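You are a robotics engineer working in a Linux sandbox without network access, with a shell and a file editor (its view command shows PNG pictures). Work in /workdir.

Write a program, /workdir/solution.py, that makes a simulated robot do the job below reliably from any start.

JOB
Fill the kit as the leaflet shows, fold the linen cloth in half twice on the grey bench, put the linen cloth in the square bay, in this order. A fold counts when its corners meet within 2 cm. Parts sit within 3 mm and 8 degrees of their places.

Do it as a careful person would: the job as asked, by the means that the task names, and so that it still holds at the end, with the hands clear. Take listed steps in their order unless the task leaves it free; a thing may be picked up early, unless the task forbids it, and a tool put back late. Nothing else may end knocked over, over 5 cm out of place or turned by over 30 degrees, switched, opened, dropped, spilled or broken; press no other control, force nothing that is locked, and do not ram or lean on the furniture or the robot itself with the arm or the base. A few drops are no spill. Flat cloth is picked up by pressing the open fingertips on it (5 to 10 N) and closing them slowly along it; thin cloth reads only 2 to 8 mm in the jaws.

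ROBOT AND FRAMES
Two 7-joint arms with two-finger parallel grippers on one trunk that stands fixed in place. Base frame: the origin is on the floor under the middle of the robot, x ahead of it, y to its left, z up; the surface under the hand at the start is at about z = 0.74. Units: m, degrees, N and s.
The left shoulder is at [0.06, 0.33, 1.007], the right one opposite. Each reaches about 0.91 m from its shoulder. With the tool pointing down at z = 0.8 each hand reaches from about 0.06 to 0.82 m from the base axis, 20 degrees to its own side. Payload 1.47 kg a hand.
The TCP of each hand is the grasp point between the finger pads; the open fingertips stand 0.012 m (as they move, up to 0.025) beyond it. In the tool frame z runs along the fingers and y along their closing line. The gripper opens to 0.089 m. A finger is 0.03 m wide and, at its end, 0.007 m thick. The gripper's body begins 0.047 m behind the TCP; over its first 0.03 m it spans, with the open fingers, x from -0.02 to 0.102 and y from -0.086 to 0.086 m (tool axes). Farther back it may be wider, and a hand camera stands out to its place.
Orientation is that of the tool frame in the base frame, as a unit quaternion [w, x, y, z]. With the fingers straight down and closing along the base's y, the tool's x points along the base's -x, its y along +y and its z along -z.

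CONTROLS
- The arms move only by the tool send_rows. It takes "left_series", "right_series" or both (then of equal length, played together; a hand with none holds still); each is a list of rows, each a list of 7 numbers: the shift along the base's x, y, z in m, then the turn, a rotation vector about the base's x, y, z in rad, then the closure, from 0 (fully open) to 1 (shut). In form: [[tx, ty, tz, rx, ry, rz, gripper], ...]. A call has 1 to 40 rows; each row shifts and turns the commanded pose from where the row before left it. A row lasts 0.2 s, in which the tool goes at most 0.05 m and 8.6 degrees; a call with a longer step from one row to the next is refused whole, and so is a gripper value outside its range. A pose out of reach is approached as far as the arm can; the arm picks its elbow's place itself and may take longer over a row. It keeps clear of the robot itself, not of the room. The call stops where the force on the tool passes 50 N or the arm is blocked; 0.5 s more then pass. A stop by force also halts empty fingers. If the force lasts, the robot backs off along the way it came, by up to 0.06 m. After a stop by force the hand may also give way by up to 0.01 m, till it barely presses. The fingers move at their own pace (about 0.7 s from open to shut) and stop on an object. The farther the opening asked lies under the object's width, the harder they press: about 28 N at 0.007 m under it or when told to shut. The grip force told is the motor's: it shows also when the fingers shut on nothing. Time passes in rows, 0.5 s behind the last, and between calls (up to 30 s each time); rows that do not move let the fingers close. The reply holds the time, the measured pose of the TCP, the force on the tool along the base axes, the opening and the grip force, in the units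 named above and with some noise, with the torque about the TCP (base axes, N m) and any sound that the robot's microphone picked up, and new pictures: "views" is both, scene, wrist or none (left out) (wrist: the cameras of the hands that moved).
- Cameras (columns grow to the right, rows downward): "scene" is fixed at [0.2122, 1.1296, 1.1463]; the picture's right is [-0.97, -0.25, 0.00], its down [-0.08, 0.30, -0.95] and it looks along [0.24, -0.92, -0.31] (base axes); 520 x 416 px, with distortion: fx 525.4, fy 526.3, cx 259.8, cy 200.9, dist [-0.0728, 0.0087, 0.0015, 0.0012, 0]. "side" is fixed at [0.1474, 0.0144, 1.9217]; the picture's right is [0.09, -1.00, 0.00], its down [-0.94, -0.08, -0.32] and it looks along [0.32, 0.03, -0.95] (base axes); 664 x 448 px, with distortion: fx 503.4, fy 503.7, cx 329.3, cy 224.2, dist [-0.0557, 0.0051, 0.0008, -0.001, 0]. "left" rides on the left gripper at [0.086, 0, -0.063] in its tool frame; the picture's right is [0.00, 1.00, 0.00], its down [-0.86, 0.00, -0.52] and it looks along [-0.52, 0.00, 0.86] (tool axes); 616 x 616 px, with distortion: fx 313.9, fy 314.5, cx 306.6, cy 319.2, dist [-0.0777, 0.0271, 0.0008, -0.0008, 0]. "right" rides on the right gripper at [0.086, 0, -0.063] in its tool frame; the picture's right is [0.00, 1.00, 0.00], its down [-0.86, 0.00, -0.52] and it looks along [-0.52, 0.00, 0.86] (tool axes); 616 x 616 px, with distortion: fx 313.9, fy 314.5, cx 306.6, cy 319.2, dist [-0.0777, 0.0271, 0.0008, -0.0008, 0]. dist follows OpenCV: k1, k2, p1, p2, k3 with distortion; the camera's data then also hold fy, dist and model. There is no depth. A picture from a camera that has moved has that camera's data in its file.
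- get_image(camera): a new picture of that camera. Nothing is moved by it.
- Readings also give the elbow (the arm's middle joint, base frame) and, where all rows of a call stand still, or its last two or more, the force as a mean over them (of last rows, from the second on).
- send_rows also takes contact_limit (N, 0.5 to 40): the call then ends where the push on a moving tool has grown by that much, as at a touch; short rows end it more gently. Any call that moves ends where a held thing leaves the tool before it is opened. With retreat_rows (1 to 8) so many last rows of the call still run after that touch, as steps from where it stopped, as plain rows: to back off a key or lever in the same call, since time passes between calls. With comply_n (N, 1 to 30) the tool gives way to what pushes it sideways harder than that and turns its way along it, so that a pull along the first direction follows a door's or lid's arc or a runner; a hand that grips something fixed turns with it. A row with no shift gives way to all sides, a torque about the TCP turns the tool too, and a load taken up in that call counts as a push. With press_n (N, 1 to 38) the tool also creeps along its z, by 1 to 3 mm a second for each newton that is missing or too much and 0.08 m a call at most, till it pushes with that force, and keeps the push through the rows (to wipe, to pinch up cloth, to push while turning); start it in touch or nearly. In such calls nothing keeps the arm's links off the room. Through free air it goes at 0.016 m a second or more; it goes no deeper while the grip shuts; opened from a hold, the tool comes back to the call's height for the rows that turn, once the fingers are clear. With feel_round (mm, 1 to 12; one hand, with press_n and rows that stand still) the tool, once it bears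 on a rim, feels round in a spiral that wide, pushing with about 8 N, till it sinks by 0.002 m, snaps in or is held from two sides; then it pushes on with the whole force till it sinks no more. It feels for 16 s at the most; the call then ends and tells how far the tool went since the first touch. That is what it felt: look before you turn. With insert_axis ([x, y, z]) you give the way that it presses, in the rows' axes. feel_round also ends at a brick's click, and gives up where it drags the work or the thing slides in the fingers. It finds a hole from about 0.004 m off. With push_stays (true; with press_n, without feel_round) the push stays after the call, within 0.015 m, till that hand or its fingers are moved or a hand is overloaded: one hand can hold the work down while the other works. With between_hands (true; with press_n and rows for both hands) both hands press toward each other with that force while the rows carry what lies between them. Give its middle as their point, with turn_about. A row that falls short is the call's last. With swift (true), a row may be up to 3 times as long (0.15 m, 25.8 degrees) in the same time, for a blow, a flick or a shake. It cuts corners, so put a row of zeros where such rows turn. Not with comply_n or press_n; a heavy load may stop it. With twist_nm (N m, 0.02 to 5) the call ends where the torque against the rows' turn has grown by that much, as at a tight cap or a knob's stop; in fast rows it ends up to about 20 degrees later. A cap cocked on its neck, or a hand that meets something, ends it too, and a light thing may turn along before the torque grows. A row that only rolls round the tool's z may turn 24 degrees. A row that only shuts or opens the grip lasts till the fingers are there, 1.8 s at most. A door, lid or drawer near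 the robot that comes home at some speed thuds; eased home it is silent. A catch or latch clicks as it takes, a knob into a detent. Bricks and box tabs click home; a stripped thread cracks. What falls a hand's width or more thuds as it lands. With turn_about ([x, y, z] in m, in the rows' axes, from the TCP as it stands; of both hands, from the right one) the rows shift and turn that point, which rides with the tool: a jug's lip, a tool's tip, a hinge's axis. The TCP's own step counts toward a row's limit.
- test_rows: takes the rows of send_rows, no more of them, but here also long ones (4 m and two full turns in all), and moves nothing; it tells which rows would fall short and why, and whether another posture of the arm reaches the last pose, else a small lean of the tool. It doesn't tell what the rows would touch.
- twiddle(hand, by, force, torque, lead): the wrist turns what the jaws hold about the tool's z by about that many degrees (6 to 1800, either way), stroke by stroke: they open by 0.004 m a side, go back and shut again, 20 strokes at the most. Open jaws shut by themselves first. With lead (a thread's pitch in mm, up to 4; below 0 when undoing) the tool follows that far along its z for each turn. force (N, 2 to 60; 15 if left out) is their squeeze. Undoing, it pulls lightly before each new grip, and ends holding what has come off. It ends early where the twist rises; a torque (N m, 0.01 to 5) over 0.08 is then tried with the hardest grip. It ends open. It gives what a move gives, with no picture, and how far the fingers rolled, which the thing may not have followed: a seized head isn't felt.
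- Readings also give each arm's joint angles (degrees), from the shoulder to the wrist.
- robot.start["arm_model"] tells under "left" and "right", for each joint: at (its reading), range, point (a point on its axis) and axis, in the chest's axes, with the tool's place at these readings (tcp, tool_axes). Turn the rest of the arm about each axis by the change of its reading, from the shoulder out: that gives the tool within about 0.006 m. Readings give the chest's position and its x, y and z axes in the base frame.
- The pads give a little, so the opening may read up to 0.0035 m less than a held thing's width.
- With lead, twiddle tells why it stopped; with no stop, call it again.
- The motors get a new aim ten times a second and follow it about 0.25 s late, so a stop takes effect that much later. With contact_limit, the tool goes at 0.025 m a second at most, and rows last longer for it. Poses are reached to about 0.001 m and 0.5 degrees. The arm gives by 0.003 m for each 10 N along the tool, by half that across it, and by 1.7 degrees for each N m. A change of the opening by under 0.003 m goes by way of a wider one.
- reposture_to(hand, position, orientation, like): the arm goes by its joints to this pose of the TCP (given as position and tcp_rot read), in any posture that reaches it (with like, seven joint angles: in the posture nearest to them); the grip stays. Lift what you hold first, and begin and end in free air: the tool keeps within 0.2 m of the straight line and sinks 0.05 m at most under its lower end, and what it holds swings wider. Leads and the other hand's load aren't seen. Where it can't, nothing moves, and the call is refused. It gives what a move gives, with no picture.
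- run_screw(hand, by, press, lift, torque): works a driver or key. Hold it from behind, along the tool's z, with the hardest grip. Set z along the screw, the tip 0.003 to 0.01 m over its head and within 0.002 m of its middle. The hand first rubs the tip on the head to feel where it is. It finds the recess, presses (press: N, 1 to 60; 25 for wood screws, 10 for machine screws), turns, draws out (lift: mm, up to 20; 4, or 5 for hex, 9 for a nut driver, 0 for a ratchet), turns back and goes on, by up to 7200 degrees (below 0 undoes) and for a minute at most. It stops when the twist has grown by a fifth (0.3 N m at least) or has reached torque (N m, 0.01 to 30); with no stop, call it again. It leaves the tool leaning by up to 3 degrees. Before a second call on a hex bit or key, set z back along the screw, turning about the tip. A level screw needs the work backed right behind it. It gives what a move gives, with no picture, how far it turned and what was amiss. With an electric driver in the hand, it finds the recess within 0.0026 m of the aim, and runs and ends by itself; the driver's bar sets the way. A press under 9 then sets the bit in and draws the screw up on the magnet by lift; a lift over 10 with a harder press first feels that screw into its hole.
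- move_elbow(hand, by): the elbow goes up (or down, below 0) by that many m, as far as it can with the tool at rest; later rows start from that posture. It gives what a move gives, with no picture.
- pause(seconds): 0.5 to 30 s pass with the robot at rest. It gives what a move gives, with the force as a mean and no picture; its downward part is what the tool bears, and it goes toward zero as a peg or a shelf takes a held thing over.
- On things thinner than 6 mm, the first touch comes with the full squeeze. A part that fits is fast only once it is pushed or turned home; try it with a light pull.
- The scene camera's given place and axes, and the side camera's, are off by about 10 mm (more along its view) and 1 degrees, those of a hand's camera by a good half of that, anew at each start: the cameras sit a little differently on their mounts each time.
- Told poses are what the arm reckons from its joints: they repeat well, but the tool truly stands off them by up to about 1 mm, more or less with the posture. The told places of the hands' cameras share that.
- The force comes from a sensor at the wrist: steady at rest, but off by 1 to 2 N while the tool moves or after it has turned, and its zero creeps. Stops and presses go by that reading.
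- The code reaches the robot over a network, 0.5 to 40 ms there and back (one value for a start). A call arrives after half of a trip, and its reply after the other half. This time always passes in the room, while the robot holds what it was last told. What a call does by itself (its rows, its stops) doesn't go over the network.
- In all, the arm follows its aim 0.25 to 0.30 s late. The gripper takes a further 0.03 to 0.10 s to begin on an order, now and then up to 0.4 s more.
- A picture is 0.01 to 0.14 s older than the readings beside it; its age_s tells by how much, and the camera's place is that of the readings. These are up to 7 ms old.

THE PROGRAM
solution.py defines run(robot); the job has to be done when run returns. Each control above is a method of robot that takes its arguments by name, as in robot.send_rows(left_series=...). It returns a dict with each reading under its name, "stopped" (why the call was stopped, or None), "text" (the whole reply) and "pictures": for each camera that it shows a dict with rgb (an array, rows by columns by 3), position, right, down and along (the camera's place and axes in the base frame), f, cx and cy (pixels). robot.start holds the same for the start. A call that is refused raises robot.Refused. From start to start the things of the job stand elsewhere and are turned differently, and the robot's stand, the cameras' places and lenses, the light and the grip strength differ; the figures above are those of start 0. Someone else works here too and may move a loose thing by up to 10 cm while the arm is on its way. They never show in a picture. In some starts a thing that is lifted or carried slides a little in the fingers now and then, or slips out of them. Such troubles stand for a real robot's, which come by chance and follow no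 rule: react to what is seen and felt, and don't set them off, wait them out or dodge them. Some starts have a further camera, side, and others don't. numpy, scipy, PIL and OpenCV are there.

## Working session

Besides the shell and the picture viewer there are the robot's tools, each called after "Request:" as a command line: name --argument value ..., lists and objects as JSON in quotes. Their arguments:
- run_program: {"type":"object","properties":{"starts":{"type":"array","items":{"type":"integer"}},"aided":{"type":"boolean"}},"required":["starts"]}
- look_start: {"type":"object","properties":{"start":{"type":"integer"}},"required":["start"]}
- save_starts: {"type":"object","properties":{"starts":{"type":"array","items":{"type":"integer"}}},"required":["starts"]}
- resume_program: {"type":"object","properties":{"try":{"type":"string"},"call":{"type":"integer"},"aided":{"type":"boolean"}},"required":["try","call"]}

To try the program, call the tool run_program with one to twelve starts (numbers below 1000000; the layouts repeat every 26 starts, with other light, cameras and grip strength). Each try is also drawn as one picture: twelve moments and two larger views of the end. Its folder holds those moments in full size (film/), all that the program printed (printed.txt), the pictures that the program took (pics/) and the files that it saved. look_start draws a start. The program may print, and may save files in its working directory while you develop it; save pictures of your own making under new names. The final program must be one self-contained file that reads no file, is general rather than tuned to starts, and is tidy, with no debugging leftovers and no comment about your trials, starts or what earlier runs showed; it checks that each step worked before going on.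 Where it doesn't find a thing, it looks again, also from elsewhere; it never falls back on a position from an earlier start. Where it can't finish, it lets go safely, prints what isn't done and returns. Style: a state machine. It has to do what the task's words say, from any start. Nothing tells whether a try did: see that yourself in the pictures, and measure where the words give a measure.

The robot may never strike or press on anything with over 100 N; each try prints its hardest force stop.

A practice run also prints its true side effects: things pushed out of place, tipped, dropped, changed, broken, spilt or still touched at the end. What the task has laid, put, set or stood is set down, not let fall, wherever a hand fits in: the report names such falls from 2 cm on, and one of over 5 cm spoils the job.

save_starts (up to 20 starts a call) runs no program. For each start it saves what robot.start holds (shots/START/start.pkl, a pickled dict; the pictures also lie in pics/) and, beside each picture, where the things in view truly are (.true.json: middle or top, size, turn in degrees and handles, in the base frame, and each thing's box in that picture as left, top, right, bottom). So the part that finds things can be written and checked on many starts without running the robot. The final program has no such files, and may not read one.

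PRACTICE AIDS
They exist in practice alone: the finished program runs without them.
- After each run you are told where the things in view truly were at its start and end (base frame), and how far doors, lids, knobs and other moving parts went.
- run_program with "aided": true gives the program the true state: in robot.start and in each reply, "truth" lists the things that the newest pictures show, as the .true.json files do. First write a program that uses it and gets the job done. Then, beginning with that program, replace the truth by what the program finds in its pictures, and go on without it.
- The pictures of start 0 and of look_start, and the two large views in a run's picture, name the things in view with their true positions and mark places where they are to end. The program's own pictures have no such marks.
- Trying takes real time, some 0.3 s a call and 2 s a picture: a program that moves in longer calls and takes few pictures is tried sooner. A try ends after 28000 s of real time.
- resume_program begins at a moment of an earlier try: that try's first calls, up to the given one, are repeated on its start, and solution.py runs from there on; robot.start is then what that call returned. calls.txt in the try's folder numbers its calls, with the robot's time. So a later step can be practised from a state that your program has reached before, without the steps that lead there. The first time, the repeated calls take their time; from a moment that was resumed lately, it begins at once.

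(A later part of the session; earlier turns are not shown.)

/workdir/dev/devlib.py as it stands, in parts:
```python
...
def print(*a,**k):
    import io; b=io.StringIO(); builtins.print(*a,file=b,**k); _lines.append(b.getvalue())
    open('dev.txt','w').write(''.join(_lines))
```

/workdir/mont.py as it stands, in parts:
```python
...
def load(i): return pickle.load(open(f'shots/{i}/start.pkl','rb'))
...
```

```bash
cd /workdir && cat src/e_parts.py src/f_plan.py
```

```text
# --------------------------------------------------------------------------
# Finding the parts
# --------------------------------------------------------------------------

STILL_THERE_SCORE = 0.4
SEEN_SCORE = 0.52
SURE_SCORE = 0.65
SIDE, END, DISC = range(3)


@dataclass
class Placement:
    """A part with the middle and the direction of its axis."""
    part: Part
    middle: np.ndarray
    axis: np.ndarray
    score: float = 0.0

    @property
    def tilt(self):
        return angle_between(self.axis, UP)

    def at_height(self, height):
        return self.middle + (height - self.part.shape.height / 2) * self.axis

    def core(self):
        return self.at_height(np.linspace(0.2, 0.8, 5)[:, None] * self.part.shape.height)

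    def skin(self):
        return skin(self.part.shape, self.middle, self.axis)


def likeness(tone, hue):
    """How well tones fit a hue, from 0 to 1."""
    brightness, colour = tone[..., 0], tone[..., 1:]
    if hue == "black":
        return ramp(brightness, -0.6, -1.05) * ramp(norm(colour - (0.2, -0.3)), 0.75, 0.45)
    if hue == "white":
        return ramp(brightness, -0.6, -0.1) * ramp(norm(colour), 0.45, 0.25)
    if hue == "pale":
        return ramp(brightness, -1.2, -0.7) * ramp(norm(colour), 0.9, 0.5)
    along = colour @ unit(hue)
    across = abs(colour @ unit((-hue[1], hue[0])))
    return ramp(along / norm(hue), 0.2, 0.5) * ramp(across - 0.12 * along * (1.0 + np.minimum(along, 1.5)), 0.16, 0.0)


def crosswise(axes):
    first = unit(np.cross(axes, [0.37, 0.84, 0.4]))
    return first, np.cross(axes, first)


def skin(shape, middles, axes):
    """Points all over the surface of a part."""
    rings = np.array([(height, radius) for low, wide, high, narrow, _ in shape.bands for height, radius in
                      np.linspace((low, wide), (high, narrow), 2 + int((high - low) / 8))]) / 1000.0
    first, second = crosswise(axes)
    local = (circle(16)[:, None] * rings[:, 1, None] + UP * (rings[:, 0, None] - shape.height / 2)).reshape(-1, 3)
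    return middles[..., None, :] + local @ np.stack([first, second, axes], -2)


@lru_cache(maxsize=None)
def outline_pattern(shape):
    """For each point of a part's outline: kind, height, radius, angle, its band's middle height, finish."""
    rows = []
    for low, wide, high, narrow, finish in shape.bands:
        count = max(2, int((high - low) / 4))
        for share, angle in itertools.product((np.arange(count) + 0.5) / count, (-90, 90)):
            rows.append((SIDE, low + share * (high - low), wide + share * (narrow - wide), angle, (low + high) / 2, finish))
        for height, radius in ((low, wide), (high, narrow)):
            rows += [(END, height, radius, angle, (low + high) / 2, finish)
                     for angle in np.linspace(-90, 90, 2 + int(radius / 1.6))[1:-1]]
    for height, radius, finish in shape.discs:
        rows += [(DISC, height, radius, angle, height, finish) for angle in np.arange(0, 360, 240 / radius)]
    kind, height, radius, angle, band, finish = np.array(rows).T
    half = shape.height / 2
    return kind, height / 1000 - half, radius / 1000, np.radians(angle), band / 1000 - half, finish


@lru_cache(maxsize=None)
def edge_table(shape):
    """Which points of the outline are edges, for sines of the viewing elevation from -1 to 1."""
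    kind, height, radius, angle, band, finish = (column[:, None] for column in outline_pattern(shape))
    rings = np.vstack([np.linspace((low, wide, (low + high) / 2, look), (high, narrow, (low + high) / 2, look), 30)
                       for low, wide, high, narrow, look in shape.bands])
    ring_height, ring_band = rings[:, [0, 2]].T / 1000.0 - shape.height / 2
    ring_radius, table = rings[:, 1] / 1000.0, []
    for up in np.linspace(-1.0, 1.0, 41):
        toward = np.where(kind == END, -np.sign(height - band) * np.sign(up), 1.0) * np.cos(angle) * radius
        along = ((height - ring_height) * np.sqrt(1.0 - up * up) - toward * up) / (ring_radius * abs(up) + 0.001)
        inside = (np.hypot(radius * np.sin(angle) / ring_radius, along) < 0.97) & (abs(ring_band - band) > 1e-6)
        covered = inside & ((rings[:, 3] == finish) | ((ring_band - band) * up > 0.0))
        table.append(np.where(kind[:, 0] == DISC, up > 0.2, ~covered.any(1)))
    return np.array(table)


def outline(shape, middles, axes, view):
    """Points of a part's outline in a view, one-pixel steps out of it, and which of them may show."""
    kind, height, radius, angle, band, _ = outline_pattern(shape)
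    sight = (view.place - middles)[..., None, :]
    toward, axes = unit(sight), axes[..., None, :]
    from_above = np.sum(toward * axes, -1)
    front = unit(toward - from_above[..., None] * axes + 1e-9)
    flip = np.where(kind == END, -np.sign(height - band) * np.sign(from_above), 1.0)
    radial = (flip * np.cos(angle))[..., None] * front + np.sin(angle)[:, None] * np.cross(axes, front)
    points = middles[..., None, :] + height[:, None] * axes + radius[:, None] * radial
    tangent = np.where((kind == SIDE)[:, None], axes, np.cross(axes, radial))
    outward = unit(np.cross(tangent, view.place - points))
    spread = (height - band)[:, None] * axes + radius[:, None] * radial
    outward *= (np.sign(np.sum(outward * spread, -1)) * norm(view.place - points) / view.focal[0])[..., None]
    shown = edge_table(shape)[np.round(20 * from_above[..., 0] + 20).astype(int)] & (view.sample(view.clear, points) > 0.99)
    return points, outward, shown


def edge_fit(part, inside, outside):
    """How well the tones on both sides fit the outline's points, which run along the last but one axis."""
    finish = outline_pattern(part.shape)[5]
    own, pale = likeness(inside, part.hue), likeness(inside, "pale")
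    fits = np.select([finish == OWN, finish == PALE], [own, 0.8 * pale], np.maximum(own, 0.6 * pale))
    return fits * np.tanh(norm(inside - outside) / 0.2)


def pose_scores(part, middles, axes, views, slack):
    """Share of the outline that the pictures bear out within slack pixels, for many poses at once."""
    found, expected = 0.0, 0.25 * edge_table(part.shape).sum(1).mean()
    for view in views:
        points, outward, shown = outline(part.shape, middles, axes, view)
        margin = unit(outward) * np.maximum(slack * norm(outward), 0.0008 * slack)[..., None]
        fits = edge_fit(part, view.sample(view.tones, points - margin), view.sample(view.tones, points + margin))
        found, expected = found + np.sum(fits * shown, -1), expected + np.sum(shown, -1)
    return found / expected


def edge_offsets(placement, view, reach):
    """The outline's points, their unit normals, the distance of the edge along each, and weights."""
    points, outward, shown = outline(placement.part.shape, placement.middle, placement.axis, view)
    steps = np.arange(-reach - 1.5, reach + 1.51, 0.5)
    pixels = view.project(points + steps[:, None, None] * outward)
    tone, colour = sample(view.tones, pixels), sample(view.smooth, pixels)
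    slope = norm(colour[4:-2] - colour[2:-4])
    fits = edge_fit(placement.part, tone[:-6], tone[6:])
    merit = fits * np.sqrt(slope) * np.exp(-0.5 * (steps[3:-3, None] / reach) ** 2)
    best, index = merit.argmax(0), np.arange(len(points))
    near = slope * (abs(np.arange(len(slope))[:, None] - best) <= 2)
    near = np.clip(near - 0.7 * near.max(0), 0.0, None) + 1e-9
    offsets = steps[3:-3] @ near / near.sum(0)
    return points, unit(outward), offsets * norm(outward), fits[best, index] * shown / norm(outward)


def refine(placement, views, shifts=np.eye(3), turns=np.eye(3), reaches=(5, 4, 3, 2, 2)):
    """Draw a placement onto the edges in the views, moving it only by the given shifts and turns."""
    placement = Placement(placement.part, placement.middle.copy(), placement.axis.copy())
    shifts, turns = np.reshape(shifts, (-1, 3)), np.reshape(turns, (-1, 3))
    for reach in reaches:
        points, normals, offsets, weights = map(np.concatenate, zip(*(edge_offsets(placement, v, reach) for v in views)))
        effect = np.hstack([normals @ shifts.T, np.cross(points - placement.middle, normals) @ turns.T / 0.02])
        step, trust = np.zeros(effect.shape[1]), weights
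        for _ in range(4):
            step = np.linalg.solve((effect.T * trust) @ effect + 300.0 * np.eye(len(step)), (effect.T * trust) @ offsets)
            trust = weights / (1.0 + ((offsets - effect @ step) / (0.0002 * reach)) ** 2)
        placement.middle += step[:len(shifts)] @ shifts
        placement.axis = from_rotvec(step[len(shifts):] @ turns / 0.02) @ placement.axis
    placement.score = float(pose_scores(placement.part, placement.middle, placement.axis, views, 1.5))
    return placement


def at_rest(shape, middles, axes, kit):
    """The same middles at the heights at which the parts touch what is under them."""
    points = skin(shape, middles, axes)
    return middles + UP * np.max(kit.surface(points) - points[..., 2], -1)[..., None]


def coloured_spots(part, views, grid):
    """The places of a grid at which the views best agree on a patch of the part's colour."""
    found, looks = 0.0, 0.0
    for view in views:
        size = 0.3 * part.shape.radius * view.focal[0] / (view.place[2] - RIM_Z)
        stands_out = ramp(norm(blur(view.tones, size) - cv2.blur(view.tones, (int(14 * size),) * 2)), 0.0, 0.4)
        evidence = np.dstack([blur(likeness(view.tones, part.hue) * view.clear, size) * stands_out, view.clear])
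        seen = view.sample(evidence.astype(np.float32), grid)
        found, looks = found + np.sqrt(seen[..., 0]), looks + seen[..., 1]
    merit = found / (looks + 0.7)
    peaks = (merit == ndimage.maximum_filter(merit, (9, 9, 99))) & (merit > max(0.15, 0.4 * merit.max()))
    return grid[peaks][np.argsort(-merit[peaks])]


def find_part(part, views, kit, around, radius, others):
    """The best placement of a part near a place and clear of the others: standing, leaning, lying, or None."""
    def possible(fit):
        return kit.may_hold_parts(fit.middle, on_kit) and all(
            norm(other.core()[:, None] - fit.core()).min() > 0.016 for other in others)

    shape, steps = part.shape, np.arange(-radius, radius + 1e-6, 0.004)
    ground = level_grid(around[0] + steps, around[1] + steps, 0.0)
    ground[..., 2] = kit.surface(ground)
    on_kit = kit.surface(around, 0.06) > BOARD_Z
    ground[~kit.may_hold_parts(ground, on_kit), 2] = 9.0
    grid = ground[:, :, None] + np.arange(0.012, shape.spot / 1000.0 + 0.013, 0.006)[:, None] * UP
    shifts = level_grid(*[np.arange(-0.006, 0.0061, 0.003)] * 2, 0.0).reshape(-1, 1, 3)
    spots, fits = coloured_spots(part, views, grid), []
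    for count, families in ((25, [UP[None]]), (8, [0.47 * circle(8) + 0.883 * UP, circle(24)])):
        guesses = []
        for spot, axes in itertools.product(spots[:count], families):
            axes = np.broadcast_to(axes, (len(shifts), *axes.shape))
            middles = at_rest(shape, spot + shifts + (shape.height / 2 - shape.spot / 1000.0) * axes, axes, kit)
            scores = pose_scores(part, middles, axes, views, 2.5)
            best = np.unravel_index(scores.argmax(), scores.shape)
            guesses.append(Placement(part, middles[best], axes[best], scores[best]))
        guesses = sorted(filter(possible, guesses), key=lambda guess: -guess.score)[:3]
        fits += filter(possible, (settled(guess, views, kit) for guess in guesses))
        best = max(fits, key=lambda fit: fit.score, default=None)
        if best and best.score > SEEN_SCORE:
            spots = [best.at_height(shape.spot / 1000.0), *spots[:0 if best.score > SURE_SCORE else None]]
    return right_way_round(best, views) if best and best.score > SEEN_SCORE else None


def right_way_round(placement, views):
    """The beaker's outline does not tell its ends apart, but the open one is dark inside."""
    if placement.part.shape.discs != BEAKER.discs:
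        return placement
    ring, votes = circle(16)[:, :2] @ np.array(crosswise(placement.axis)), 0.0
    for view in views:
        side = np.sign((view.place - placement.middle) @ placement.axis)
        end = placement.middle + side * placement.axis * BEAKER.height / 2
        rim, inside = (np.median(view.sample(view.tones, end + share * BEAKER.radius * ring)[:, 0]) for share in (0.9, 0.45))
        votes += side * (rim - inside - 0.25) * ramp(abs(unit(view.place - end) @ placement.axis), 0.2, 0.6)
    return replace(placement, axis=-placement.axis) if votes < 0.0 else placement


def settled(guess, views, kit):
    """Refine a guess; a part that is nearly upright stands flat on what is under it."""
    fit = refine(guess, views)
    if fit.tilt < 12.0:
        foot = vec(fit.middle[:2], kit.surface(fit.middle))
        upright = Placement(fit.part, foot + UP * fit.part.shape.height / 2, UP)
        return refine(upright, views, np.eye(3)[:2], [], (3, 2, 2))
    fit.score -= 20.0 * max(0.0, abs(at_rest(fit.part.shape, fit.middle, fit.axis, kit)[2] - fit.middle[2]) - 0.004)
    if fit.tilt < 70.0 and np.ptp(kit.surface(fit.skin(), 0.002)) == 0.0:
        fit.score -= 0.15
    return fit


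# --------------------------------------------------------------------------
# Planning grips and routes
# --------------------------------------------------------------------------

APPROACH = 0.07
BERTH = 0.012
RELEASE_GAP = 0.008
PEDESTAL_RADIUS = 0.075


@dataclass
class Grip:
    """How a part sits in the fingers: its middle and its axis in the tool frame."""
    part: Part
    middle: np.ndarray
    axis: np.ndarray

    @classmethod
    def of(cls, placement, position, frame):
        return cls(placement.part, (placement.middle - position) @ frame, placement.axis @ frame)

    def held(self, position, frame):
        return Placement(self.part, position + frame @ self.middle, frame @ self.axis)

    def tool_pose(self, placement, closing):
        """The pose of the tool that holds a placement, with the fingers closing along a direction."""
        def basis(side, axis):
            side = unit(side - (side @ axis) * axis)
            return np.column_stack([np.cross(side, axis), side, axis])

        frame = basis(closing, placement.axis) @ basis(vec(0, 1, 0), self.axis).T
        return placement.middle - frame @ self.middle, frame


def grip_seen(grip, view):
    """The grip as the hand's camera shows it; the part may have slid or tipped in the fingers."""
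    position, frame = view.tool_position, view.tool_frame
    expected = grip.held(position, frame)
    slides = np.array([(x, 0, z) for x in np.arange(-9, 10, 1.5) for z in np.arange(-6, 16, 1.5)]) / 1000.0
    axes = np.array([turn(frame[:, 1], angle) @ expected.axis for angle in range(-30, 31, 6)])
    middles, axes = np.broadcast_arrays((expected.middle + slides @ frame.T)[:, None], axes)
    scores = pose_scores(grip.part, middles, axes, [view], 3.0)
    best = np.unravel_index(scores.argmax(), scores.shape)
    fits = [refine(guess, [view], frame.T[[0, 2]], frame[:, 1])
            for guess in (expected, Placement(grip.part, middles[best], axes[best]))]
    fit = fits[1] if fits[1].score > fits[0].score + 0.03 else fits[0]
    return Grip.of(fit, position, frame), fit.score


def possible_grips(part):
    """Grips with what speaks against each, the best first."""
    shape, grips = part.shape, []
    for (rank, (height, depth)), cant, aside in itertools.product(
            enumerate(shape.holds), (0, 15, -15, 30, -30, 45, -45, 58, -58), (0.0, 0.008, -0.008)):
        if cant or not aside:
            axis = vec(np.sin(np.radians(cant)), 0.0, -np.cos(np.radians(cant)))
            point = vec(aside, 0.0, tip_beyond(2 * shape.radius) - depth / 1000.0)
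            middle = point + (shape.height / 2 - height / 1000.0) * axis
            grips.append((abs(cant) / 15.0 + 0.4 * rank + 60.0 * abs(aside), Grip(part, middle, axis)))
    return sorted(grips, key=lambda grip: grip[0])


class Scene:
    """What stands on the bench, as far as it is known, and how to get past it."""

    def __init__(self, rig, kit):
        self.kit, self.placements = kit, {}
        sheet = [kit.at(np.interp(z, (BOARD_Z, LEAFLET_TOP), LEAFLET_X) + back, y, z)
                 for y in np.linspace(*LEAFLET_Y, 22) for z in np.linspace(BOARD_Z, LEAFLET_TOP, 18)
                 for back in (-0.005, 0.015)]
        pedestals = [vec(hand.shoulder[:2], z) + PEDESTAL_RADIUS * circle(16)
                     for hand in (rig.left, rig.right) for z in np.arange(0.75, 1.08, 0.025)]
        self.fixtures = np.vstack([sheet, *pedestals])

    def obstacles(self, without=None):
        return np.vstack([self.fixtures, *(p.skin() for p in self.placements.values() if p.part != without)])

    def gaps(self, position, frame, opening, obstacles):
        """The gripper's distance from the obstacles' points, and from the ground."""
        boxes = gripper_boxes(opening)
        local = (obstacles - position) @ frame
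        local = local[np.all(abs(local - (0.02, 0.0, -0.1)) < (0.12, 0.13, 0.17), 1)][:, None]
        outside = norm(np.maximum(np.maximum(boxes[:, 0] - local, local - boxes[:, 1]), 0.0))
        shares = np.array(list(itertools.product((0, 0.25, 0.5, 0.75, 1), (0, 1), (0, 1))))
        corners = position + (boxes[:, :1] + shares * (boxes[:, 1:] - boxes[:, :1])) @ frame.T
        return outside.min(initial=0.03), np.min(corners[..., 2] - self.kit.surface(corners, 0.002))

    def best_approach(self, hand, grip, placement, openings, shunned=()):
        """Cost, tool pose and opening of the best way to stand with a grip at a placement."""
        level = unit(np.cross(UP, placement.axis)) if placement.tilt > 5.0 else heading(0.0)
        obstacles, best = self.obstacles(without=placement.part), (np.inf, None, None, None)
        for spin in range(0, 360, 180 if placement.tilt > 70.0 else 15):
            position, frame = grip.tool_pose(placement, turn(placement.axis, spin) @ level)
            reach = min(hand.reach_margin(position + lift * UP, frame) for lift in (0.0, APPROACH))
            roll, lean = abs(hand.roll(position, frame)), angle_between(frame[:, 2], -UP)
            if reach < 0.003 or roll > 150.0 or lean > 62.0:
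                continue
            effort = (roll / 150.0) ** 4 + 0.3 * roll / 150.0 + 2.0 * ramp(reach, 0.04, 0.0) + lean / 60.0
            effort += sum(3.0 for other in shunned if norm(to_rotvec(frame @ other.T)) < 0.6)
            for narrower, opening in enumerate(openings):
                if effort < best[0]:
                    gaps = np.array([self.gaps(position + lift * UP, frame, opening, obstacles)
                                     for lift in (0.0, 0.015, 0.03)]).min(0)
                    cost = effort + 0.6 * narrower + 4.0 * ramp(gaps[0], 0.012, 0.0) ** 2
                    if gaps[0] > 0.001 and gaps[1] > 0.001 and cost < best[0]:
                        best = cost, position, frame, opening
        return best

    def plan_move(self, hand, source, targets, shunned):
        """The grip, the tool's pose and opening at the source, and the target of the best move.

        Targets come with what speaks against each."""
        width, best = 2 * source.part.shape.radius, (np.inf,)
        for drawback, grip in possible_grips(source.part):
            if drawback > best[0] - 0.5:
                break
            cost, *pick = self.best_approach(hand, grip, source, (width + 0.018, width + 0.009), shunned)
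            for objection, target in targets:
                if drawback + cost + objection < best[0]:
                    total = drawback + cost + objection + self.best_approach(hand, grip, target, [width + RELEASE_GAP])[0]
                    best = min(best, (total, grip, *pick, target), key=lambda plan: plan[0])
        if best[0] == np.inf:
            raise Trouble(f"no way to grip the {source.part.name}")
        return best[1:]

    def is_free(self, hand, position, frame, opening, obstacles, grip=None):
        """Whether a pose is in reach, and the hand with what it holds well clear of everything."""
        if hand.reach_margin(position, frame) < 0.0 or min(self.gaps(position, frame, opening, obstacles)) < BERTH:
            return False
        if grip is None:
            return True
        points = grip.held(position, frame).skin()[::3]
        near = obstacles[norm(obstacles - position) < 0.12]
        return min(np.min(points[:, 2] - self.kit.surface(points, 0.01)),
                   norm(near[:, None] - points).min(initial=1.0)) > BERTH

    def route(self, hand, goal, grip=None):
        """Waypoints that lead up, across and down to the goal, as low as is safe."""
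        obstacles = self.obstacles(without=grip and grip.part)
        halfway = (hand.position + goal.position) / 2
        detour = halfway + 0.12 * heading(bearing(halfway - hand.shoulder))
        for lift, vias in itertools.product(np.arange(0.0, 0.2, 0.015), ([], [detour])):
            z = max(hand.position[2], goal.position[2]) + lift
            ways = [Way(vec(hand.position[:2], z)), Way(), *(Way(vec(via[:2], z), step=0.03) for via in vias),
                    Way(vec(goal.position[:2], z), goal.frame, goal.closure, step=0.03), Way()]
            legs = hand.legs(ways)
            if all(self.is_free(hand, position, frame, hand.opening if grip else FULL_OPENING * (1.0 - row[6]),
                                obstacles, grip) for row, position, frame in hand.rows(legs)[legs[0][2]:]):
                return [*ways, goal]
        raise Trouble("no free route")

    def viewpoints(self, hand, target, distance, count, without=None):
        """Free poses from which the camera sees a place along well different lines."""
        obstacles, others, options = self.obstacles(), self.obstacles(without), []
        ends = self.placements[without].axis * (1, 1, 0) if without and without.shape is BEAKER else np.zeros(3)
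        for yaw, slant, farther in itertools.product(range(0, 360, 20), (31, 18, 44), (0.0, 0.035, 0.07)):
            way = viewpoint(target, distance + farther, yaw, slant)
            if hand.can_take(way.position, way.frame, 0.02) and self.is_free(hand, way.position, way.frame, FULL_OPENING, obstacles):
                sight = unit(way.position + way.frame @ CAMERA_PLACE - target)
                ahead = others[(others - target) @ sight > 0.01] - target
                hidden = ramp(norm(np.cross(ahead, sight)).min(initial=1.0), 0.03, 0.0)
                cost = abs(slant - 31) / 26 + farther / 0.07 + (hand.roll(way.position, way.frame) / 130) ** 2 + 2 * hidden
                options.append((cost - 5.0 * abs(sight @ ends), sight, way))
        if not options:
            raise Trouble("no free place to look from")
        chosen = []
        for _ in range(count):
            chosen.append(min(options, key=lambda option: option[0] + sum(
                5.0 * ramp(angle_between(option[1], other[1]), 45.0, 0.0) for other in chosen)))
        ways = sorted((way for _, _, way in chosen), key=lambda way: hand.roll(way.position, way.frame))
        return ways if hand.roll(hand.position, hand.frame) < np.mean([hand.roll(w.position, w.frame) for w in ways]) else ways[::-1]
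```

```bash
cd /workdir && cat src/g_filler.py src/z_job.py
```

```text
# --------------------------------------------------------------------------
# Filling the kit
# --------------------------------------------------------------------------

SEARCH_AREAS = ((0.02, 0.33), (0.07, 0.42), (-0.04, 0.36), (0.0, 0.1), (0.02, 0.25), (0.0, -0.05))


def standing(part, foot):
    return Placement(part, foot + UP * part.shape.height / 2, UP)


class Filler:
    """The steps by which one hand brings a part into its pocket."""

    def __init__(self, hand, scene):
        self.hand, self.scene, self.kit = hand, scene, scene.kit
        self.grip, self.target, self.shunned = None, None, []
        self.seated, self.lost_at = set(), None
        self.areas = itertools.cycle(SEARCH_AREAS)

    def seat(self, part):
        return standing(part, self.kit.at(*part.pocket, SEAT_Z))

    def parking(self, part):
        """A free place in the bay, where a part can stand to be gripped anew."""
        others = self.scene.obstacles(without=part)
        feet = [self.kit.at(*(vec(BAY_MIDDLE) + shift), FLOOR_Z) for shift in itertools.product((0, -0.04, 0.04), repeat=2)]
        return standing(part, max(feet, key=lambda foot: min(0.07, norm(others - foot).min())))

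    def lose(self, part, place):
        self.scene.placements.pop(part, None)
        self.lost_at = place

    def go(self, goal):
        self.hand.move(*self.scene.route(self.hand, goal, self.grip))

    def look_from(self, ways):
        views = []
        for way in ways:
            way.closure = 0.0
            self.go(way)
            views.append(self.hand.look())
        return views

    def survey(self):
        """Look over an area from three sides and note where the missing parts are."""
        around = self.kit.at(*next(self.areas), BOARD_Z) if self.lost_at is None else vec(self.lost_at[:2], BOARD_Z)
        self.lost_at, known = None, self.scene.placements
        views = self.look_from(self.scene.viewpoints(self.hand, around, 0.33, 3))
        for least in (SURE_SCORE, SEEN_SCORE):
            for part in LEAFLET:
                placement = None if part in known else find_part(part, views, self.kit, around, 0.24, known.values())
                if placement and placement.score > least:
                    known[part] = placement

    def check_seat(self, part, views):
        """Measure a part that should sit in its pocket, and note whether it does."""
        seat = self.seat(part)
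        freedom = (np.eye(3), np.eye(3)) if len(views) > 1 else (np.eye(3)[:2], [])
        seen = right_way_round(refine(replace(seat, part=part.sunk), views, *freedom), views)
        self.seated.discard(part)
        if seen.score > STILL_THERE_SCORE and norm(seen.middle - seat.middle) < 0.004 and seen.tilt < 7.0:
            self.seated.add(part)
            self.scene.placements[part] = seat
        return part in self.seated

    def inspect(self, part):
        """Measure a part from close by; it is forgotten if it is no longer there."""
        known = self.scene.placements
        views = self.look_from(self.scene.viewpoints(self.hand, known[part].middle, 0.17, 2, part))
        place = known.pop(part).middle
        if not self.check_seat(part, views):
            placement = find_part(part, views, self.kit, place, 0.05, known.values())
            if placement is None:
                self.lose(part, place)
                raise Trouble(f"the {part.name} is not where it was")
            known[part] = placement

    def check_neighbours(self, view, part):
        """Raise if a loose part that is in plain view no longer shows at its place."""
        for other in list(self.scene.placements.values()):
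            rest = [p for p in self.scene.placements.values() if p is not other]
            sight = unit(view.place - other.middle)
            covered = any((p.middle - other.middle) @ sight > 0 and
                          norm(np.cross(p.skin() - other.middle, sight)).min() < 0.02 for p in rest)
            in_view = outline(other.part.shape, other.middle, other.axis, view)[2].mean() > 0.85
            if other.part != part and in_view and not covered and other.part not in self.seated:
                if refine(other, [view], np.eye(3)[:2], [], (6, 4, 3)).score < 0.7 * STILL_THERE_SCORE:
                    self.lose(other.part, other.middle)
                    raise Trouble(f"the {other.part.name} has moved")

    def pick(self, part):
        hand, source, width = self.hand, self.scene.placements[part], 2 * part.shape.radius
        targets = [(0.0, self.seat(part))]
        if norm(source.middle - self.parking(part).middle) > 0.03 or source.tilt > 8.0:
            targets.append((4.0, self.parking(part)))
        grip, position, frame, opening, self.target = self.scene.plan_move(hand, source, targets, self.shunned)
        self.go(Way(position + APPROACH * UP, frame, closure_for(opening + 0.02)))
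        view = hand.look()
        seen = refine(source, [view], np.eye(3)[:2], [], (6, 4, 3, 2))
        if seen.score < STILL_THERE_SCORE or norm(seen.middle - source.middle) > 0.004:
            self.shunned.append(frame)
            raise Trouble(f"the {part.name} has moved")
        self.check_neighbours(view, part)
        self.shunned.append(frame)
        position = position + seen.middle - source.middle
        hand.move(Way(position + APPROACH * UP, closure=closure_for(opening), rows=2))
        if hand.move(Way(position, step=0.01), contact_limit=6.0):
            raise Trouble(f"the fingers met something beside the {part.name}")
        hand.move(Way(closure=closure_for(width - 0.003), rows=3), Way(closure=1.0))
        if not width - 0.006 < hand.opening < width + 0.003:
            hand.move(Way(closure=closure_for(opening), rows=3))
            raise Trouble(f"the fingers missed the {part.name}")
        self.grip, self.shunned = grip, []
        del self.scene.placements[part]
        hand.move(Way(position + 0.01 * UP, rows=2), Way(position + 0.04 * UP, rows=2))
        self.check_hold()

    def holds(self):
        return self.grip is not None and self.hand.opening > 0.5 * self.grip.part.shape.radius

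    def check_hold(self):
        if not self.holds():
            raise Trouble(f"the {self.grip.part.name} slipped out")

    def hover(self):
        """Carry the held part over its target and measure both; gives the pose in which it sits there."""
        hand, part = self.hand, self.grip.part
        opening = [2 * part.shape.radius + RELEASE_GAP]
        for _ in range(4):
            _, position, frame, _ = self.scene.best_approach(hand, self.grip, self.target, opening)
            if position is None:
                raise Trouble(f"the {part.name} sits too badly in the fingers")
            self.go(Way(position + (APPROACH - 0.005) * UP, frame))
            self.check_hold()
            view, believed = hand.look(), self.grip
            self.grip = grip_seen(believed, view)
            if norm(self.grip.middle - believed.middle) < 0.003 and angle_between(self.grip.axis, believed.axis) < 4.0:
                break
        hidden = [self.grip.held(view.tool_position, view.tool_frame), *self.scene.placements.values()]
        shift = pocket_shift(view, [p for p in LEAFLET if p not in self.seated], self.kit, [p.skin() for p in hidden])
        position, frame = self.grip.tool_pose(self.target, frame[:, 1])
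        return position + shift, frame

    def put(self):
        """Set the held part down at its target; on a pocket's rim it feels round for the way in."""
        def is_down():
            return hand.position[2] < position[2] + 0.005

        hand, part = self.hand, self.grip.part
        into_pocket = np.allclose(self.target.middle, self.seat(part).middle)
        position, frame = self.hover()
        hand.move(Way(vec(position[:2], hand.position[2]), frame), Way(position + 0.02 * UP, step=0.015), Way())
        touched = hand.move(Way(position - 0.01 * UP, step=0.0025), contact_limit=4.0)
        for feeling in ({}, {"feel_round": 4.0}):
            if into_pocket and not is_down():
                hand.move(Way(rows=6), press_n=8.0, insert_axis=[0.0, 0.0, -1.0], **feeling)
        self.check_hold()
        if not touched or (into_pocket and not is_down()):
            raise Trouble(f"the {part.name} did not come down to its place")
        self.let_go()
        if into_pocket and not self.check_seat(part, [hand.look()]):
            raise Trouble(f"the {part.name} does not show in its pocket")

    def let_go(self):
        hand, part = self.hand, self.grip.part
        hand.move(Way(closure=closure_for(2 * part.shape.radius + RELEASE_GAP)), Way(rows=2))
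        self.scene.placements[part], self.grip = self.target, None
        hand.move(Way(hand.position + 0.02 * UP, step=0.01), Way(hand.position + APPROACH * UP, step=0.025),
                  Way(closure=0.2, rows=2))

    def rise(self):
        """Lift the hand straight out of whatever it is in."""
        if self.hand.position[2] < RIM_Z + 0.11:
            self.hand.move(Way(self.hand.position + 0.05 * UP, step=0.015))

    def check_kit(self):
        views = self.look_from(self.scene.viewpoints(self.hand, self.kit.at(0.0, 0.09, RIM_Z), 0.24, 3))
        return all([self.check_seat(part, views) for part in LEAFLET])


# --------------------------------------------------------------------------
# The job
# --------------------------------------------------------------------------

OVERLOOKS = ((0.42, 0.2, -200.0), (0.40, 0.05, -230.0), (0.45, 0.3, -160.0))
CALIBRATION_LOOKS = ((0.15, -110.0), (0.02, -190.0), (0.16, -200.0), (0.09, -290.0))
LOOK_Z = 1.06


class State(Enum):
    FIND_KIT = auto()
    NEXT_PART = auto()
    SEARCH_PARTS = auto()
    INSPECT_PART = auto()
    PICK_PART = auto()
    PUT_PART = auto()
    RECOVER_PART = auto()
    CHECK_KIT = auto()
    GIVE_UP = auto()
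    END = auto()


AFTER_TROUBLE = {
    State.FIND_KIT: State.FIND_KIT,
    State.SEARCH_PARTS: State.RECOVER_PART,
    State.INSPECT_PART: State.RECOVER_PART,
    State.PICK_PART: State.RECOVER_PART,
    State.PUT_PART: State.RECOVER_PART,
    State.RECOVER_PART: State.RECOVER_PART,
    State.CHECK_KIT: State.RECOVER_PART,
    State.GIVE_UP: State.END,
}
MOST_VISITS = 8


class Job:
    """The state machine: each state is the method of its name and returns the next state."""

    def __init__(self, robot):
        self.rig = Rig(robot)
        self.kit = self.filler = self.part = None
        self.visits, self.state = Counter(), State.FIND_KIT

    def run(self):
        while self.state is not State.END:
            self.visits[self.state, self.part] += 1
            try:
                if self.visit > MOST_VISITS and self.state is not State.NEXT_PART:
                    self.state = State.GIVE_UP
                self.state = getattr(self, self.state.name.lower())()
            except Trouble as trouble:
                print(f"{self.state.name}: {trouble}")
                self.state = AFTER_TROUBLE[self.state]

    @property
    def visit(self):
        return self.visits[self.state, self.part]

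    def find_kit(self):
        hand = self.rig.left
        x, y, yaw = OVERLOOKS[(self.visit - 1) % len(OVERLOOKS)]
        self.rig.right.travel(Way(vec(0.42, -0.3, LOOK_Z), tool_frame(-180.0)))
        hand.travel(Way(vec(x, y, LOOK_Z), tool_frame(yaw, 10.0)))
        views = [hand.look()]
        score, kit, _ = match_pockets(views[0], LEAFLET, (x, y), 0.3)
        if score < 0.55:
            raise Trouble("the kit does not show")
        for y, yaw in CALIBRATION_LOOKS:
            hand.move(viewpoint(kit.at(0.0, y, RIM_Z), 0.25, yaw, 25.0))
            views.append(hand.look())
        self.kit, hand.mount_error = calibrate(views, kit.at(0.0, 0.09, 0.0))
        hand.colour_cast = colour_cast(views, self.kit)
        self.rig.right.travel(Way(self.kit.at(-0.03, -0.42, LOOK_Z), tool_frame(-180.0)))
        self.filler = Filler(hand, Scene(self.rig, self.kit))
        return State.NEXT_PART

    def next_part(self):
        placements = self.filler.scene.placements
        self.part = next((part for part in LEAFLET if part not in self.filler.seated), None)
        if self.part is None:
            return State.CHECK_KIT
        placement = placements.get(self.part)
        if placement is None or (len(placements) < len(LEAFLET) and self.visits[State.SEARCH_PARTS, self.part] < 3):
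            return State.SEARCH_PARTS
        plain = placement.tilt < 1.0 and placement.score > SURE_SCORE and not self.visits[State.PICK_PART, self.part]
        return State.PICK_PART if plain else State.INSPECT_PART

    def search_parts(self):
        self.filler.survey()
        return State.NEXT_PART

    def inspect_part(self):
        self.filler.inspect(self.part)
        return State.NEXT_PART if self.part in self.filler.seated else State.PICK_PART

    def pick_part(self):
        self.filler.pick(self.part)
        return State.PUT_PART

    def put_part(self):
        self.filler.put()
        return State.NEXT_PART

    def recover_part(self):
        filler = self.filler
        filler.rise()
        if filler.grip and not filler.holds():
            filler.grip, filler.lost_at = None, filler.hand.position
        if not filler.grip:
            return State.NEXT_PART
        if self.visits[State.PUT_PART, self.part] % 2 == 0:
            filler.target = filler.parking(self.part)
        return State.PUT_PART

    def check_kit(self):
        return State.END if self.filler.check_kit() else State.NEXT_PART

    def give_up(self):
        print("Not done")
        return State.END


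def run(robot):
    Job(robot).run()
```

```bash
cd /workdir && cat dev/devlib.py dev/cl1.py dev/f1.py dev/k2.py; cat mk.sh py show; cat off.py
```

```text
# ---- development helpers ----
import pickle, time
np.set_printoptions(precision=4, suppress=True, linewidth=200)
TRUTH = {}
_note = Rig.note
def _note2(self, reply):
    for t in reply.get('truth') or []: TRUTH[t['name']] = t
    o = [l for l in reply['text'].split('\n') if not l.startswith(('left_', 'right_', 'chest', 't:', 'taken')) and 'joints allow' not in l and 'as much as was asked' not in l and 'stops so far' not in l and 'it sank and' not in l]
    if o: print('  !', reply.get('t'), o)
    return _note(self, reply)
Rig.note = _note2
LOG = []
_vinit = View.__init__
def _vinit2(self, picture, hand):
    _vinit(self, picture, hand)
    st = hand.rig.state
    if getattr(hand.rig, 'logging', True):
        pic = {k: v for k, v in picture.items() if k != 'rgb'}
        pic['png'] = cv2.imencode('.png', self.rgb)[1]
        LOG.append(dict(pic=pic, side=hand.side, tag=TAG[0], err=hand.mount_error.copy(), truth={t['name']: t for t in st.get('truth') or []},
                        state={k: v for k, v in st.items() if k not in ('pictures', 'truth', 'text')}))
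View.__init__ = _vinit2
TAG = ['']
def dump():
    pickle.dump(LOG, open('log.pkl', 'wb'))
def devrig(robot):
    rig = Rig(robot); rig.note(robot.start); return rig
def tr(name): return np.array(TRUTH[name]['centre'])
def own(tag=None, rig=None):
    c = TRUTH['linen cloth']
    if tag: print(tag, c['own_corners'], c['lies_open'], c['top_z'])
    return np.array(c['own_corners'])
def joints(h): print('  J', h.side, h.rig.state['t'], h.reading('joint angles'), 'elbow', h.reading('elbow'), 'err', np.round(h.measured()[0] - h.position, 4))
import builtins
_lines=[]
def print(*a,**k):
    import io; b=io.StringIO(); builtins.print(*a,file=b,**k); _lines.append(b.getvalue())
    open('dev.txt','w').write(''.join(_lines))

def crig(robot):
    if 'arm_model' not in robot.start: robot.start['arm_model']=ARM_MODEL
    rig=devrig(robot); np.set_printoptions(precision=3); return rig
def tipway(p,frame,closure=None,**k): return Way(vec(p)-TIP_BEYOND_TCP*frame[:,2],frame,closure,**k)
def tip(h): return h.position+TIP_BEYOND_TCP*h.frame[:,2]
def above(p,frame,opening,h,z=BENCH_Z):
    """lowest corner of the fingertip over p"""
    low=0.015*frame[:,0]*(-np.sign(frame[2,0]) if abs(frame[2,0])>0.1 else 0)
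    return Way(vec(p[:2],z+h)-low-tip_beyond(opening)*frame[:,2],frame,closure_for(opening))
def squeeze(h,n=7,rows=10):
    h.move(Way(rows=3),Way(closure=1.0,rows=rows),press_n=n,insert_axis=[0,0,-1])
    print('  pinch',h.side,round(h.rig.state['t']),'tip',tip(h),'open',round(h.opening*1000,1),h.force)
def gaps(tag):
    C=own(); c=TRUTH['linen cloth']; print(tag,C.round(3).tolist(),c['lies_open'],c['top_z'],'gaps',[f'{i}{j}:{norm(C[i]-C[j])*1000:.0f}' for i in range(4) for j in range(i+1,4)]); return C
def toplook(rig,c,d=0.30,tag=''):
    TAG[0]=tag; w=viewpoint(vec(c[:2],BENCH_Z),d,-180,18); w.closure=0; rig.right.move(Way(vec(rig.right.position[:2],max(rig.right.position[2],0.85))),w); return rig.right.look()
def run(robot):
  rig=crig(robot); L,R=rig.left,rig.right
  try:
    C=gaps('start'); toplook(rig,C.mean(0),tag='flat'); C=gaps('flat')
    o=np.argsort(C[:,1]); rm,lm=C[o[:2]].mean(0),C[o[2:]].mean(0); u=unit(rm-lm); yaw=bearing(u)+180
    FL,FR=tool_frame(yaw,30),tool_frame(yaw,0); op=0.04
    pl,pr=lm+0.010*u,rm-0.018*u
    rig.together([Way(vec(L.position[:2],0.9)),above(pl,FL,op,0.08),above(pl,FL,op,0.004)],[Way(),above(pr,FR,op,0.08),above(pr,FR,op,0.004)])
    squeeze(L); squeeze(R); TAG[0]='pinched'; R.look(); L.look(); gaps('pinched')
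    l0,r0=tip(L),tip(R); d=np.cross(u,UP); d*=np.sign(d[0])
    def path(P,**k): rig.together([tipway(l0+s*d+z*UP,FL,step=st) for s,z,st in P],[tipway(r0+s*d+z*UP+0.003*u,FR,step=st) for s,z,st in P],**k)
    path([(0,0.16,0.02),(0.04,0.16,0.02)]); TAG[0]='hang'; L.look(); gaps('hang'); print(L.force,R.force)
    path([(0.02,0.135,0.015),(-0.02,0.095,0.015),(-0.07,0.04,0.015),(-0.10,0.012,0.015),(-0.12,0.004,0.015)]); TAG[0]='down'; L.look(); gaps('down')
    rig.together([Way(closure=0.6,rows=3),Way(),Way(L.position+0.08*UP,step=0.02)],[Way(closure=0.6,rows=3),Way(),Way(R.position+0.08*UP,step=0.02)])
    L.move(Way(vec(0.42,0.1,1.0))); toplook(rig,own().mean(0)-0.05*d,0.25,'fold1'); gaps('fold1')
  finally: dump()

def truepl(p):
    t=TRUTH[p.name]; return np.array(t['centre']),t['tilt']
def grip_seen(grip,view):
    c,t=truepl(grip.part); tg=(c-view.tool_position)@view.tool_frame
    print('   inhand true-prior',(tg-grip.middle)*1000,t,'open',round(view.opening*1000,1)); LOG[-1]['grip']=(grip.part.name,grip.middle,grip.axis); return grip
_ps=pocket_shift
def pocket_shift(*a):
    s=_ps(*a); print('   shift',s*1000); return s
_cs=Filler.check_seat
def check_seat(self,part,views):
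    r=_cs(self,part,views)
    if len(views)!=2:
        seat=self.seat(part); seen=refine(replace(seat,part=part.sunk),views,*((np.eye(3), np.eye(3)) if len(views) > 1 else (np.eye(3)[:2], [])))
        print('   seat',part.name[:4],r,round(seen.score,2),(seen.middle-seat.middle)*1000,round(seen.tilt),'true',(tr(part.name)-seat.middle)*1000,TRUTH[part.name]['tilt'])
    return r
Filler.check_seat=check_seat
def spy(job):
    for st in State:
        n=st.name.lower()
        if hasattr(job,n):
            def wrapf(f,n):
                def g():
                    TAG[0]=n+' '+(job.part.name if job.part else '')
                    if n not in('next_part','put_part'): print(round(job.rig.state['t']),TAG[0])
                    r=f()
                    if n in('search_parts',): print('   ',' '.join(f'{k.name[:4]} {p.score:.2f}/{p.tilt:.0f}/{norm(p.middle-tr(k.name))*1000:.0f}' for k,p in job.filler.scene.placements.items() if k.name in TRUTH and k not in job.filler.seated))
                    if n=='inspect_part': p=job.filler.scene.placements[job.part]; print('   ',round(p.score,2),(p.middle-tr(job.part.name))*1000,round(p.tilt),TRUTH[job.part.name]['tilt'])
                    if n=='find_kit': print('   kit',(job.kit.middle-tr('class kit')[:2])*1000,job.kit.yaw,job.rig.left.mount_error*1000)
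                    return r
                return g
            setattr(job,n,wrapf(getattr(job,n),n))
def run(robot):
    np.set_printoptions(precision=1)
    job=Job(robot); job.rig.note(robot.start); spy(job)
    try: job.run()
    except Exception:
        import traceback; print(traceback.format_exc())
    finally: dump()
#!/bin/bash
cd /workdir; cat src/*.py dev/devlib.py "$@" > solution.py; python3 -m py_compile solution.py && date
#!/bin/bash
cd /workdir; PYTHONPATH=$PYTHONPATH:/workdir python3 "$@"
#!/bin/bash
# show [run] : dev.txt and a sheet of all logged views
cd /workdir; r=${1:-$(ls runs | tail -1)}; cut -c1-260 runs/$r/dev.txt
cat > /tmp/show.py <<F
from off import *
V=views('$r'); V=V[${2:-0}:]; ims=[]
for v in V:
    im=v.rgb.copy(); cv2.putText(im,v.tag+' '+v.hand.side,(5,25),0,0.9,(255,255,0),2); ims.append(im)
save('a',ims,${3:-4},${4:-390})
F
./py /tmp/show.py
# offline helpers: load library and logged views
import pickle,glob,cv2,numpy as np,types,sys
src=''.join(open(f).read() for f in sorted(glob.glob('/workdir/src/*.py')))
open('/tmp/libcat.py','w').write(src)
sys.path.insert(0,'/tmp'); sys.dont_write_bytecode=True
from libcat import *
np.set_printoptions(precision=4,suppress=True,linewidth=200)
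class FakeRig(Rig):
    def __init__(s,state):
        s.state=state; s.left,s.right=Hand(s,'left'),Hand(s,'right')
def views(path,tags=None,side=None):
    if not path.endswith('.pkl'): path=f'/workdir/runs/{path}/log.pkl'
    out=[]
    for l in pickle.load(open(path,'rb')):
        if tags and l['tag'] not in tags: continue
        if side and l['side']!=side: continue
        rig=FakeRig(l['state']); h=getattr(rig,l['side']); h.mount_error=l['err']
        pic=dict(l['pic']); pic['rgb']=cv2.imdecode(pic['png'],1)
        v=View(pic,h); v.truth=l['truth']; v.tag=l['tag']; v.rig=rig; out.append(v)
    return out
def save(name,ims,cols=3,w=None):
    ims=[np.ascontiguousarray(i) for i in ims]
    if w: ims=[cv2.resize(i,(w,int(i.shape[0]*w/i.shape[1])),interpolation=cv2.INTER_AREA if w<i.shape[1] else cv2.INTER_CUBIC) for i in ims]
    H=max(i.shape[0] for i in ims); W=max(i.shape[1] for i in ims)
    ims=[np.pad(i if i.ndim==3 else np.dstack([i]*3),((0,H-i.shape[0]),(0,W-i.shape[1]),(0,0))) for i in ims]
    while len(ims)%cols: ims.append(ims[0]*0)
    cv2.imwrite(f'/workdir/v/{name}.png',np.vstack([np.hstack(ims[i:i+cols]) for i in range(0,len(ims),cols)])[:,:,::-1])
import os
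def calibrated(run,tags=None):
    """left views of a survey run with calibration applied"""
    f=f'/workdir/runs/{run}/cal.pkl'
    V=views(run,side='left')
    if os.path.exists(f): mid,yaw,err=pickle.load(open(f,'rb')); kit=Kit(mid,yaw)
    else:
        W=[v for v in V if v.tag in('over','lkit')]; K=np.array(W[1].truth['class kit']['centre'])
        kit,err=calibrate(W,K+[0,0.09,0]); pickle.dump((kit.middle,kit.yaw,err),open(f,'wb'))
    T={}
    for v in V: v.calibrate(err); T.update(v.truth)
    cast=colour_cast([v for v in V if v.tag=='lkit'],kit)
    for v in V: v.hand.colour_cast=cast
    return [v for v in V if not tags or v.tag in tags],kit,T

def draw(v,pls,scale=1,im=None):
    if im is None: im=cv2.resize(v.rgb,None,fx=scale,fy=scale,interpolation=cv2.INTER_CUBIC)
    for p in pls:
        if p is None: continue
        pts,_,sh=outline(p.part.shape,p.middle,p.axis,v)
        for q in v.project(pts[sh]): cv2.circle(im,tuple(((q+0.5)*scale-0.5).round().astype(int)),1 if scale>1 else 0,(0,255,0),-1)
    return im

def logged(run):
    """views of a Job run with calibration and cast as the program had them, and the kit"""
    V=views(run); K=None
    W=[v for v in V if v.tag.startswith('find_kit') and v.hand.side=='left']
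    f=f'/workdir/runs/{run}/cal.pkl'
    if os.path.exists(f): mid,yaw,err=pickle.load(open(f,'rb')); kit=Kit(mid,yaw)
    else:
        kit,err=calibrate(W[-5:],np.array(W[-1].truth['class kit']['centre'])+[0,0.09,0]); pickle.dump((kit.middle,kit.yaw,err),open(f,'wb'))
    for v in W: v.calibrate(err)
    cast=colour_cast(W[-5:],kit); T={}
    for v in V:
        if v.hand.side=='left': v.hand.colour_cast=cast
        T.update(v.truth); v.all=dict(T)
    return V,kit
def P(n): return [q for q in LEAFLET if q.name.startswith(n)][0]
def closeup(v,pl,half=0.06,size=480,dots=True):
    c=v.project(pl.middle); r=half*v.focal[0]/((pl.middle-v.place)@v.axes[:,2]); k=size/(2*r)
    M=np.array([[k,0,size/2-k*c[0]],[0,k,size/2-k*c[1]]]); im=cv2.warpAffine(v.rgb,M,(size,size),flags=cv2.INTER_CUBIC)
    if dots:
        pts,out,sh=outline(pl.part.shape,pl.middle,pl.axis,v)
        f=edge_fit(pl.part,*(v.sample(v.tones,pts+w*out) for w in(-1.5,1.5)))
        for q,ff in zip(v.project(pts[sh]),f[sh]): cv2.circle(im,tuple((M@[*q,1]).round().astype(int)),2,(int(255*(1-ff)),int(255*ff),0),-1)
    return im
```

```bash
cd /workdir && cat stats.py; ./py - <<'E'
import json,glob
t=json.load(open(glob.glob('shots/0/**/*side*.true.json',recursive=True)[0]))
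for x in (t if isinstance(t,list) else t.get('things',t)):
    if 'cloth' in x['name'] or 'bay' in x['name'] or 'kit' in x['name']: print(x)
E
ls shots/0 shots/0/*; cat dev/f2.py; cat runs/022_start0/printed.txt | tail -20; ls runs/022_start0
```

```text
import json,pickle,numpy as np,glob
def truth(i):
    d={}
    for f in glob.glob(f'shots/{i}/pics/*.true.json'):
        for x in json.load(open(f))['things']:
            d[x['name']]=x
    return d
PARTS=['green gel jar', 'blue gel jar', 'pink gel jar', 'purple gel jar', 'beige gel jar', 'ring mould', 'mixing beaker', 'gloss bottle', 'yellow tint bottle', 'red tint bottle', 'small resin bottle']
if __name__=='__main__':
  names=set()
  for i in range(32):
    t=truth(i); names|=set(t)
    k=t['class kit']; c=t['linen cloth']
    P=np.array([t[n]['centre'] for n in PARTS])
    D=np.linalg.norm(P[:,None,:2]-P[None,:,:2],axis=2)+np.eye(11)
    rel=P-np.array(k['centre'])
    print(i,'kit',k['centre'][:2],k['yaw'],'bench',np.round(np.array(t['grey bench']['top'])-k['centre'],3)[:2],'cloth',np.round(np.array(c['centre'])-k['centre'],3)[:2],c['lies_open'],'rel x',rel[:,0].min().round(3),rel[:,0].max().round(3),'y',rel[:,1].min().round(3),rel[:,1].max().round(3),'mind',D.min().round(3),[(n,t[n]['tilt']) for n in PARTS if t[n]['tilt']>0])
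  print(names)
  for i in range(32):
    t=truth(i)
    for n in t:
      if n not in PARTS and n not in ('linen cloth','grey bench','square bay','class kit','kit board') and i<11: print(i,t[n],t['class kit']['centre'])
{'name': 'linen cloth', 'centre': [0.571, -0.324, 0.76], 'corners': [[0.463, -0.361, 0.741], [0.644, -0.424, 0.741], [0.639, -0.299, 0.75], [0.494, -0.257, 0.751]], 'top_z': 0.806, 'own_corners': [[0.644, -0.424, 0.741], [0.592, -0.345, 0.741], [0.525, -0.253, 0.741], [0.463, -0.361, 0.741]], 'lies_open': 0.25, 'box': [450, 200, 517, 269]}
{'name': 'square bay', 'top': [0.512, -0.006, 0.757], 'size': [0.174, 0.174], 'yaw': -90.0}
{'name': 'class kit', 'centre': [0.512, 0.077, 0.762], 'size': [0.356, 0.236, 0.02], 'yaw': -90.0, 'tilt': 0, 'foot_top_z': [0.752, 0.772], 'box': [235, 183, 390, 291]}
{'name': 'kit board', 'centre': [0.63, 0.175, 0.75], 'size': [0.59, 0.53, 0.02], 'yaw': -90.0, 'tilt': 0, 'foot_top_z': [0.74, 0.76], 'box': [146, 90, 404, 306]}
shots/0/start.pkl

shots/0:
pics
start.pkl

shots/0/pics:
000_left.json
000_left.png
000_left.true.json
000_right.json
000_right.png
000_right.true.json
000_scene.json
000_scene.png
000_scene.true.json
000_side.json
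000_side.png
000_side.true.json
def diags(C): return [unit((unit(C[(i+1)%4]-C[i])+unit(C[i-1]-C[i]))*(1,1,0)) for i in range(4)]
def near(rig,p,yaw,tag,d=0.14,slant=45):
    TAG[0]=tag; R=rig.right; w=viewpoint(vec(p[:2],BENCH_Z+0.01),d,yaw,slant); w.position[2]=max(w.position[2],0.80); w.closure=0
    R.move(Way(vec(R.position[:2],0.84)),Way(vec(w.position[:2],0.84),w.frame,0.0),w); R.look()
def run(robot):
  rig=crig(robot); L,R=rig.left,rig.right
  try:
    C=gaps('start')
    near(rig,C[3],-180,'c3'); near(rig,C[3],-270,'c3'); near(rig,C[0],-180,'c0')
    for ask in (0.005,0.0035,0.002):
        C=own(); D=diags(C); i=2
        F=tool_frame(bearing(D[i])-90-360); p=C[i]+0.016*D[i]; op=0.035
        R.move(Way(vec(R.position[:2],0.84)),above(p,F,op,0.08),above(p,F,op,0.004))
        R.move(Way(rows=3),Way(closure=closure_for(ask),rows=10),press_n=7,insert_axis=[0,0,-1])
        print('ask',ask,'open',R.opening*1000,R.reading('gripper_force'),tip(R)); t=tip(R)
        R.move(tipway(t+0.08*UP+0.03*D[i],F,step=0.02)); TAG[0]=f'up {ask}'; R.look(); print(R.opening*1000,R.reading('gripper_force'),own()[i]-tip(R))
        R.move(tipway(t+0.004*UP-0.015*D[i],F,step=0.02),Way(closure=0.6,rows=3),Way(),tipway(t+0.06*UP,F,step=0.02))
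        near(rig,own()[i],-200,f'free {ask}'); gaps('free')
  finally: dump()
calls.txt
dev.txt
film
film.png
log.pkl
pics
printed.txt
solution.py
```

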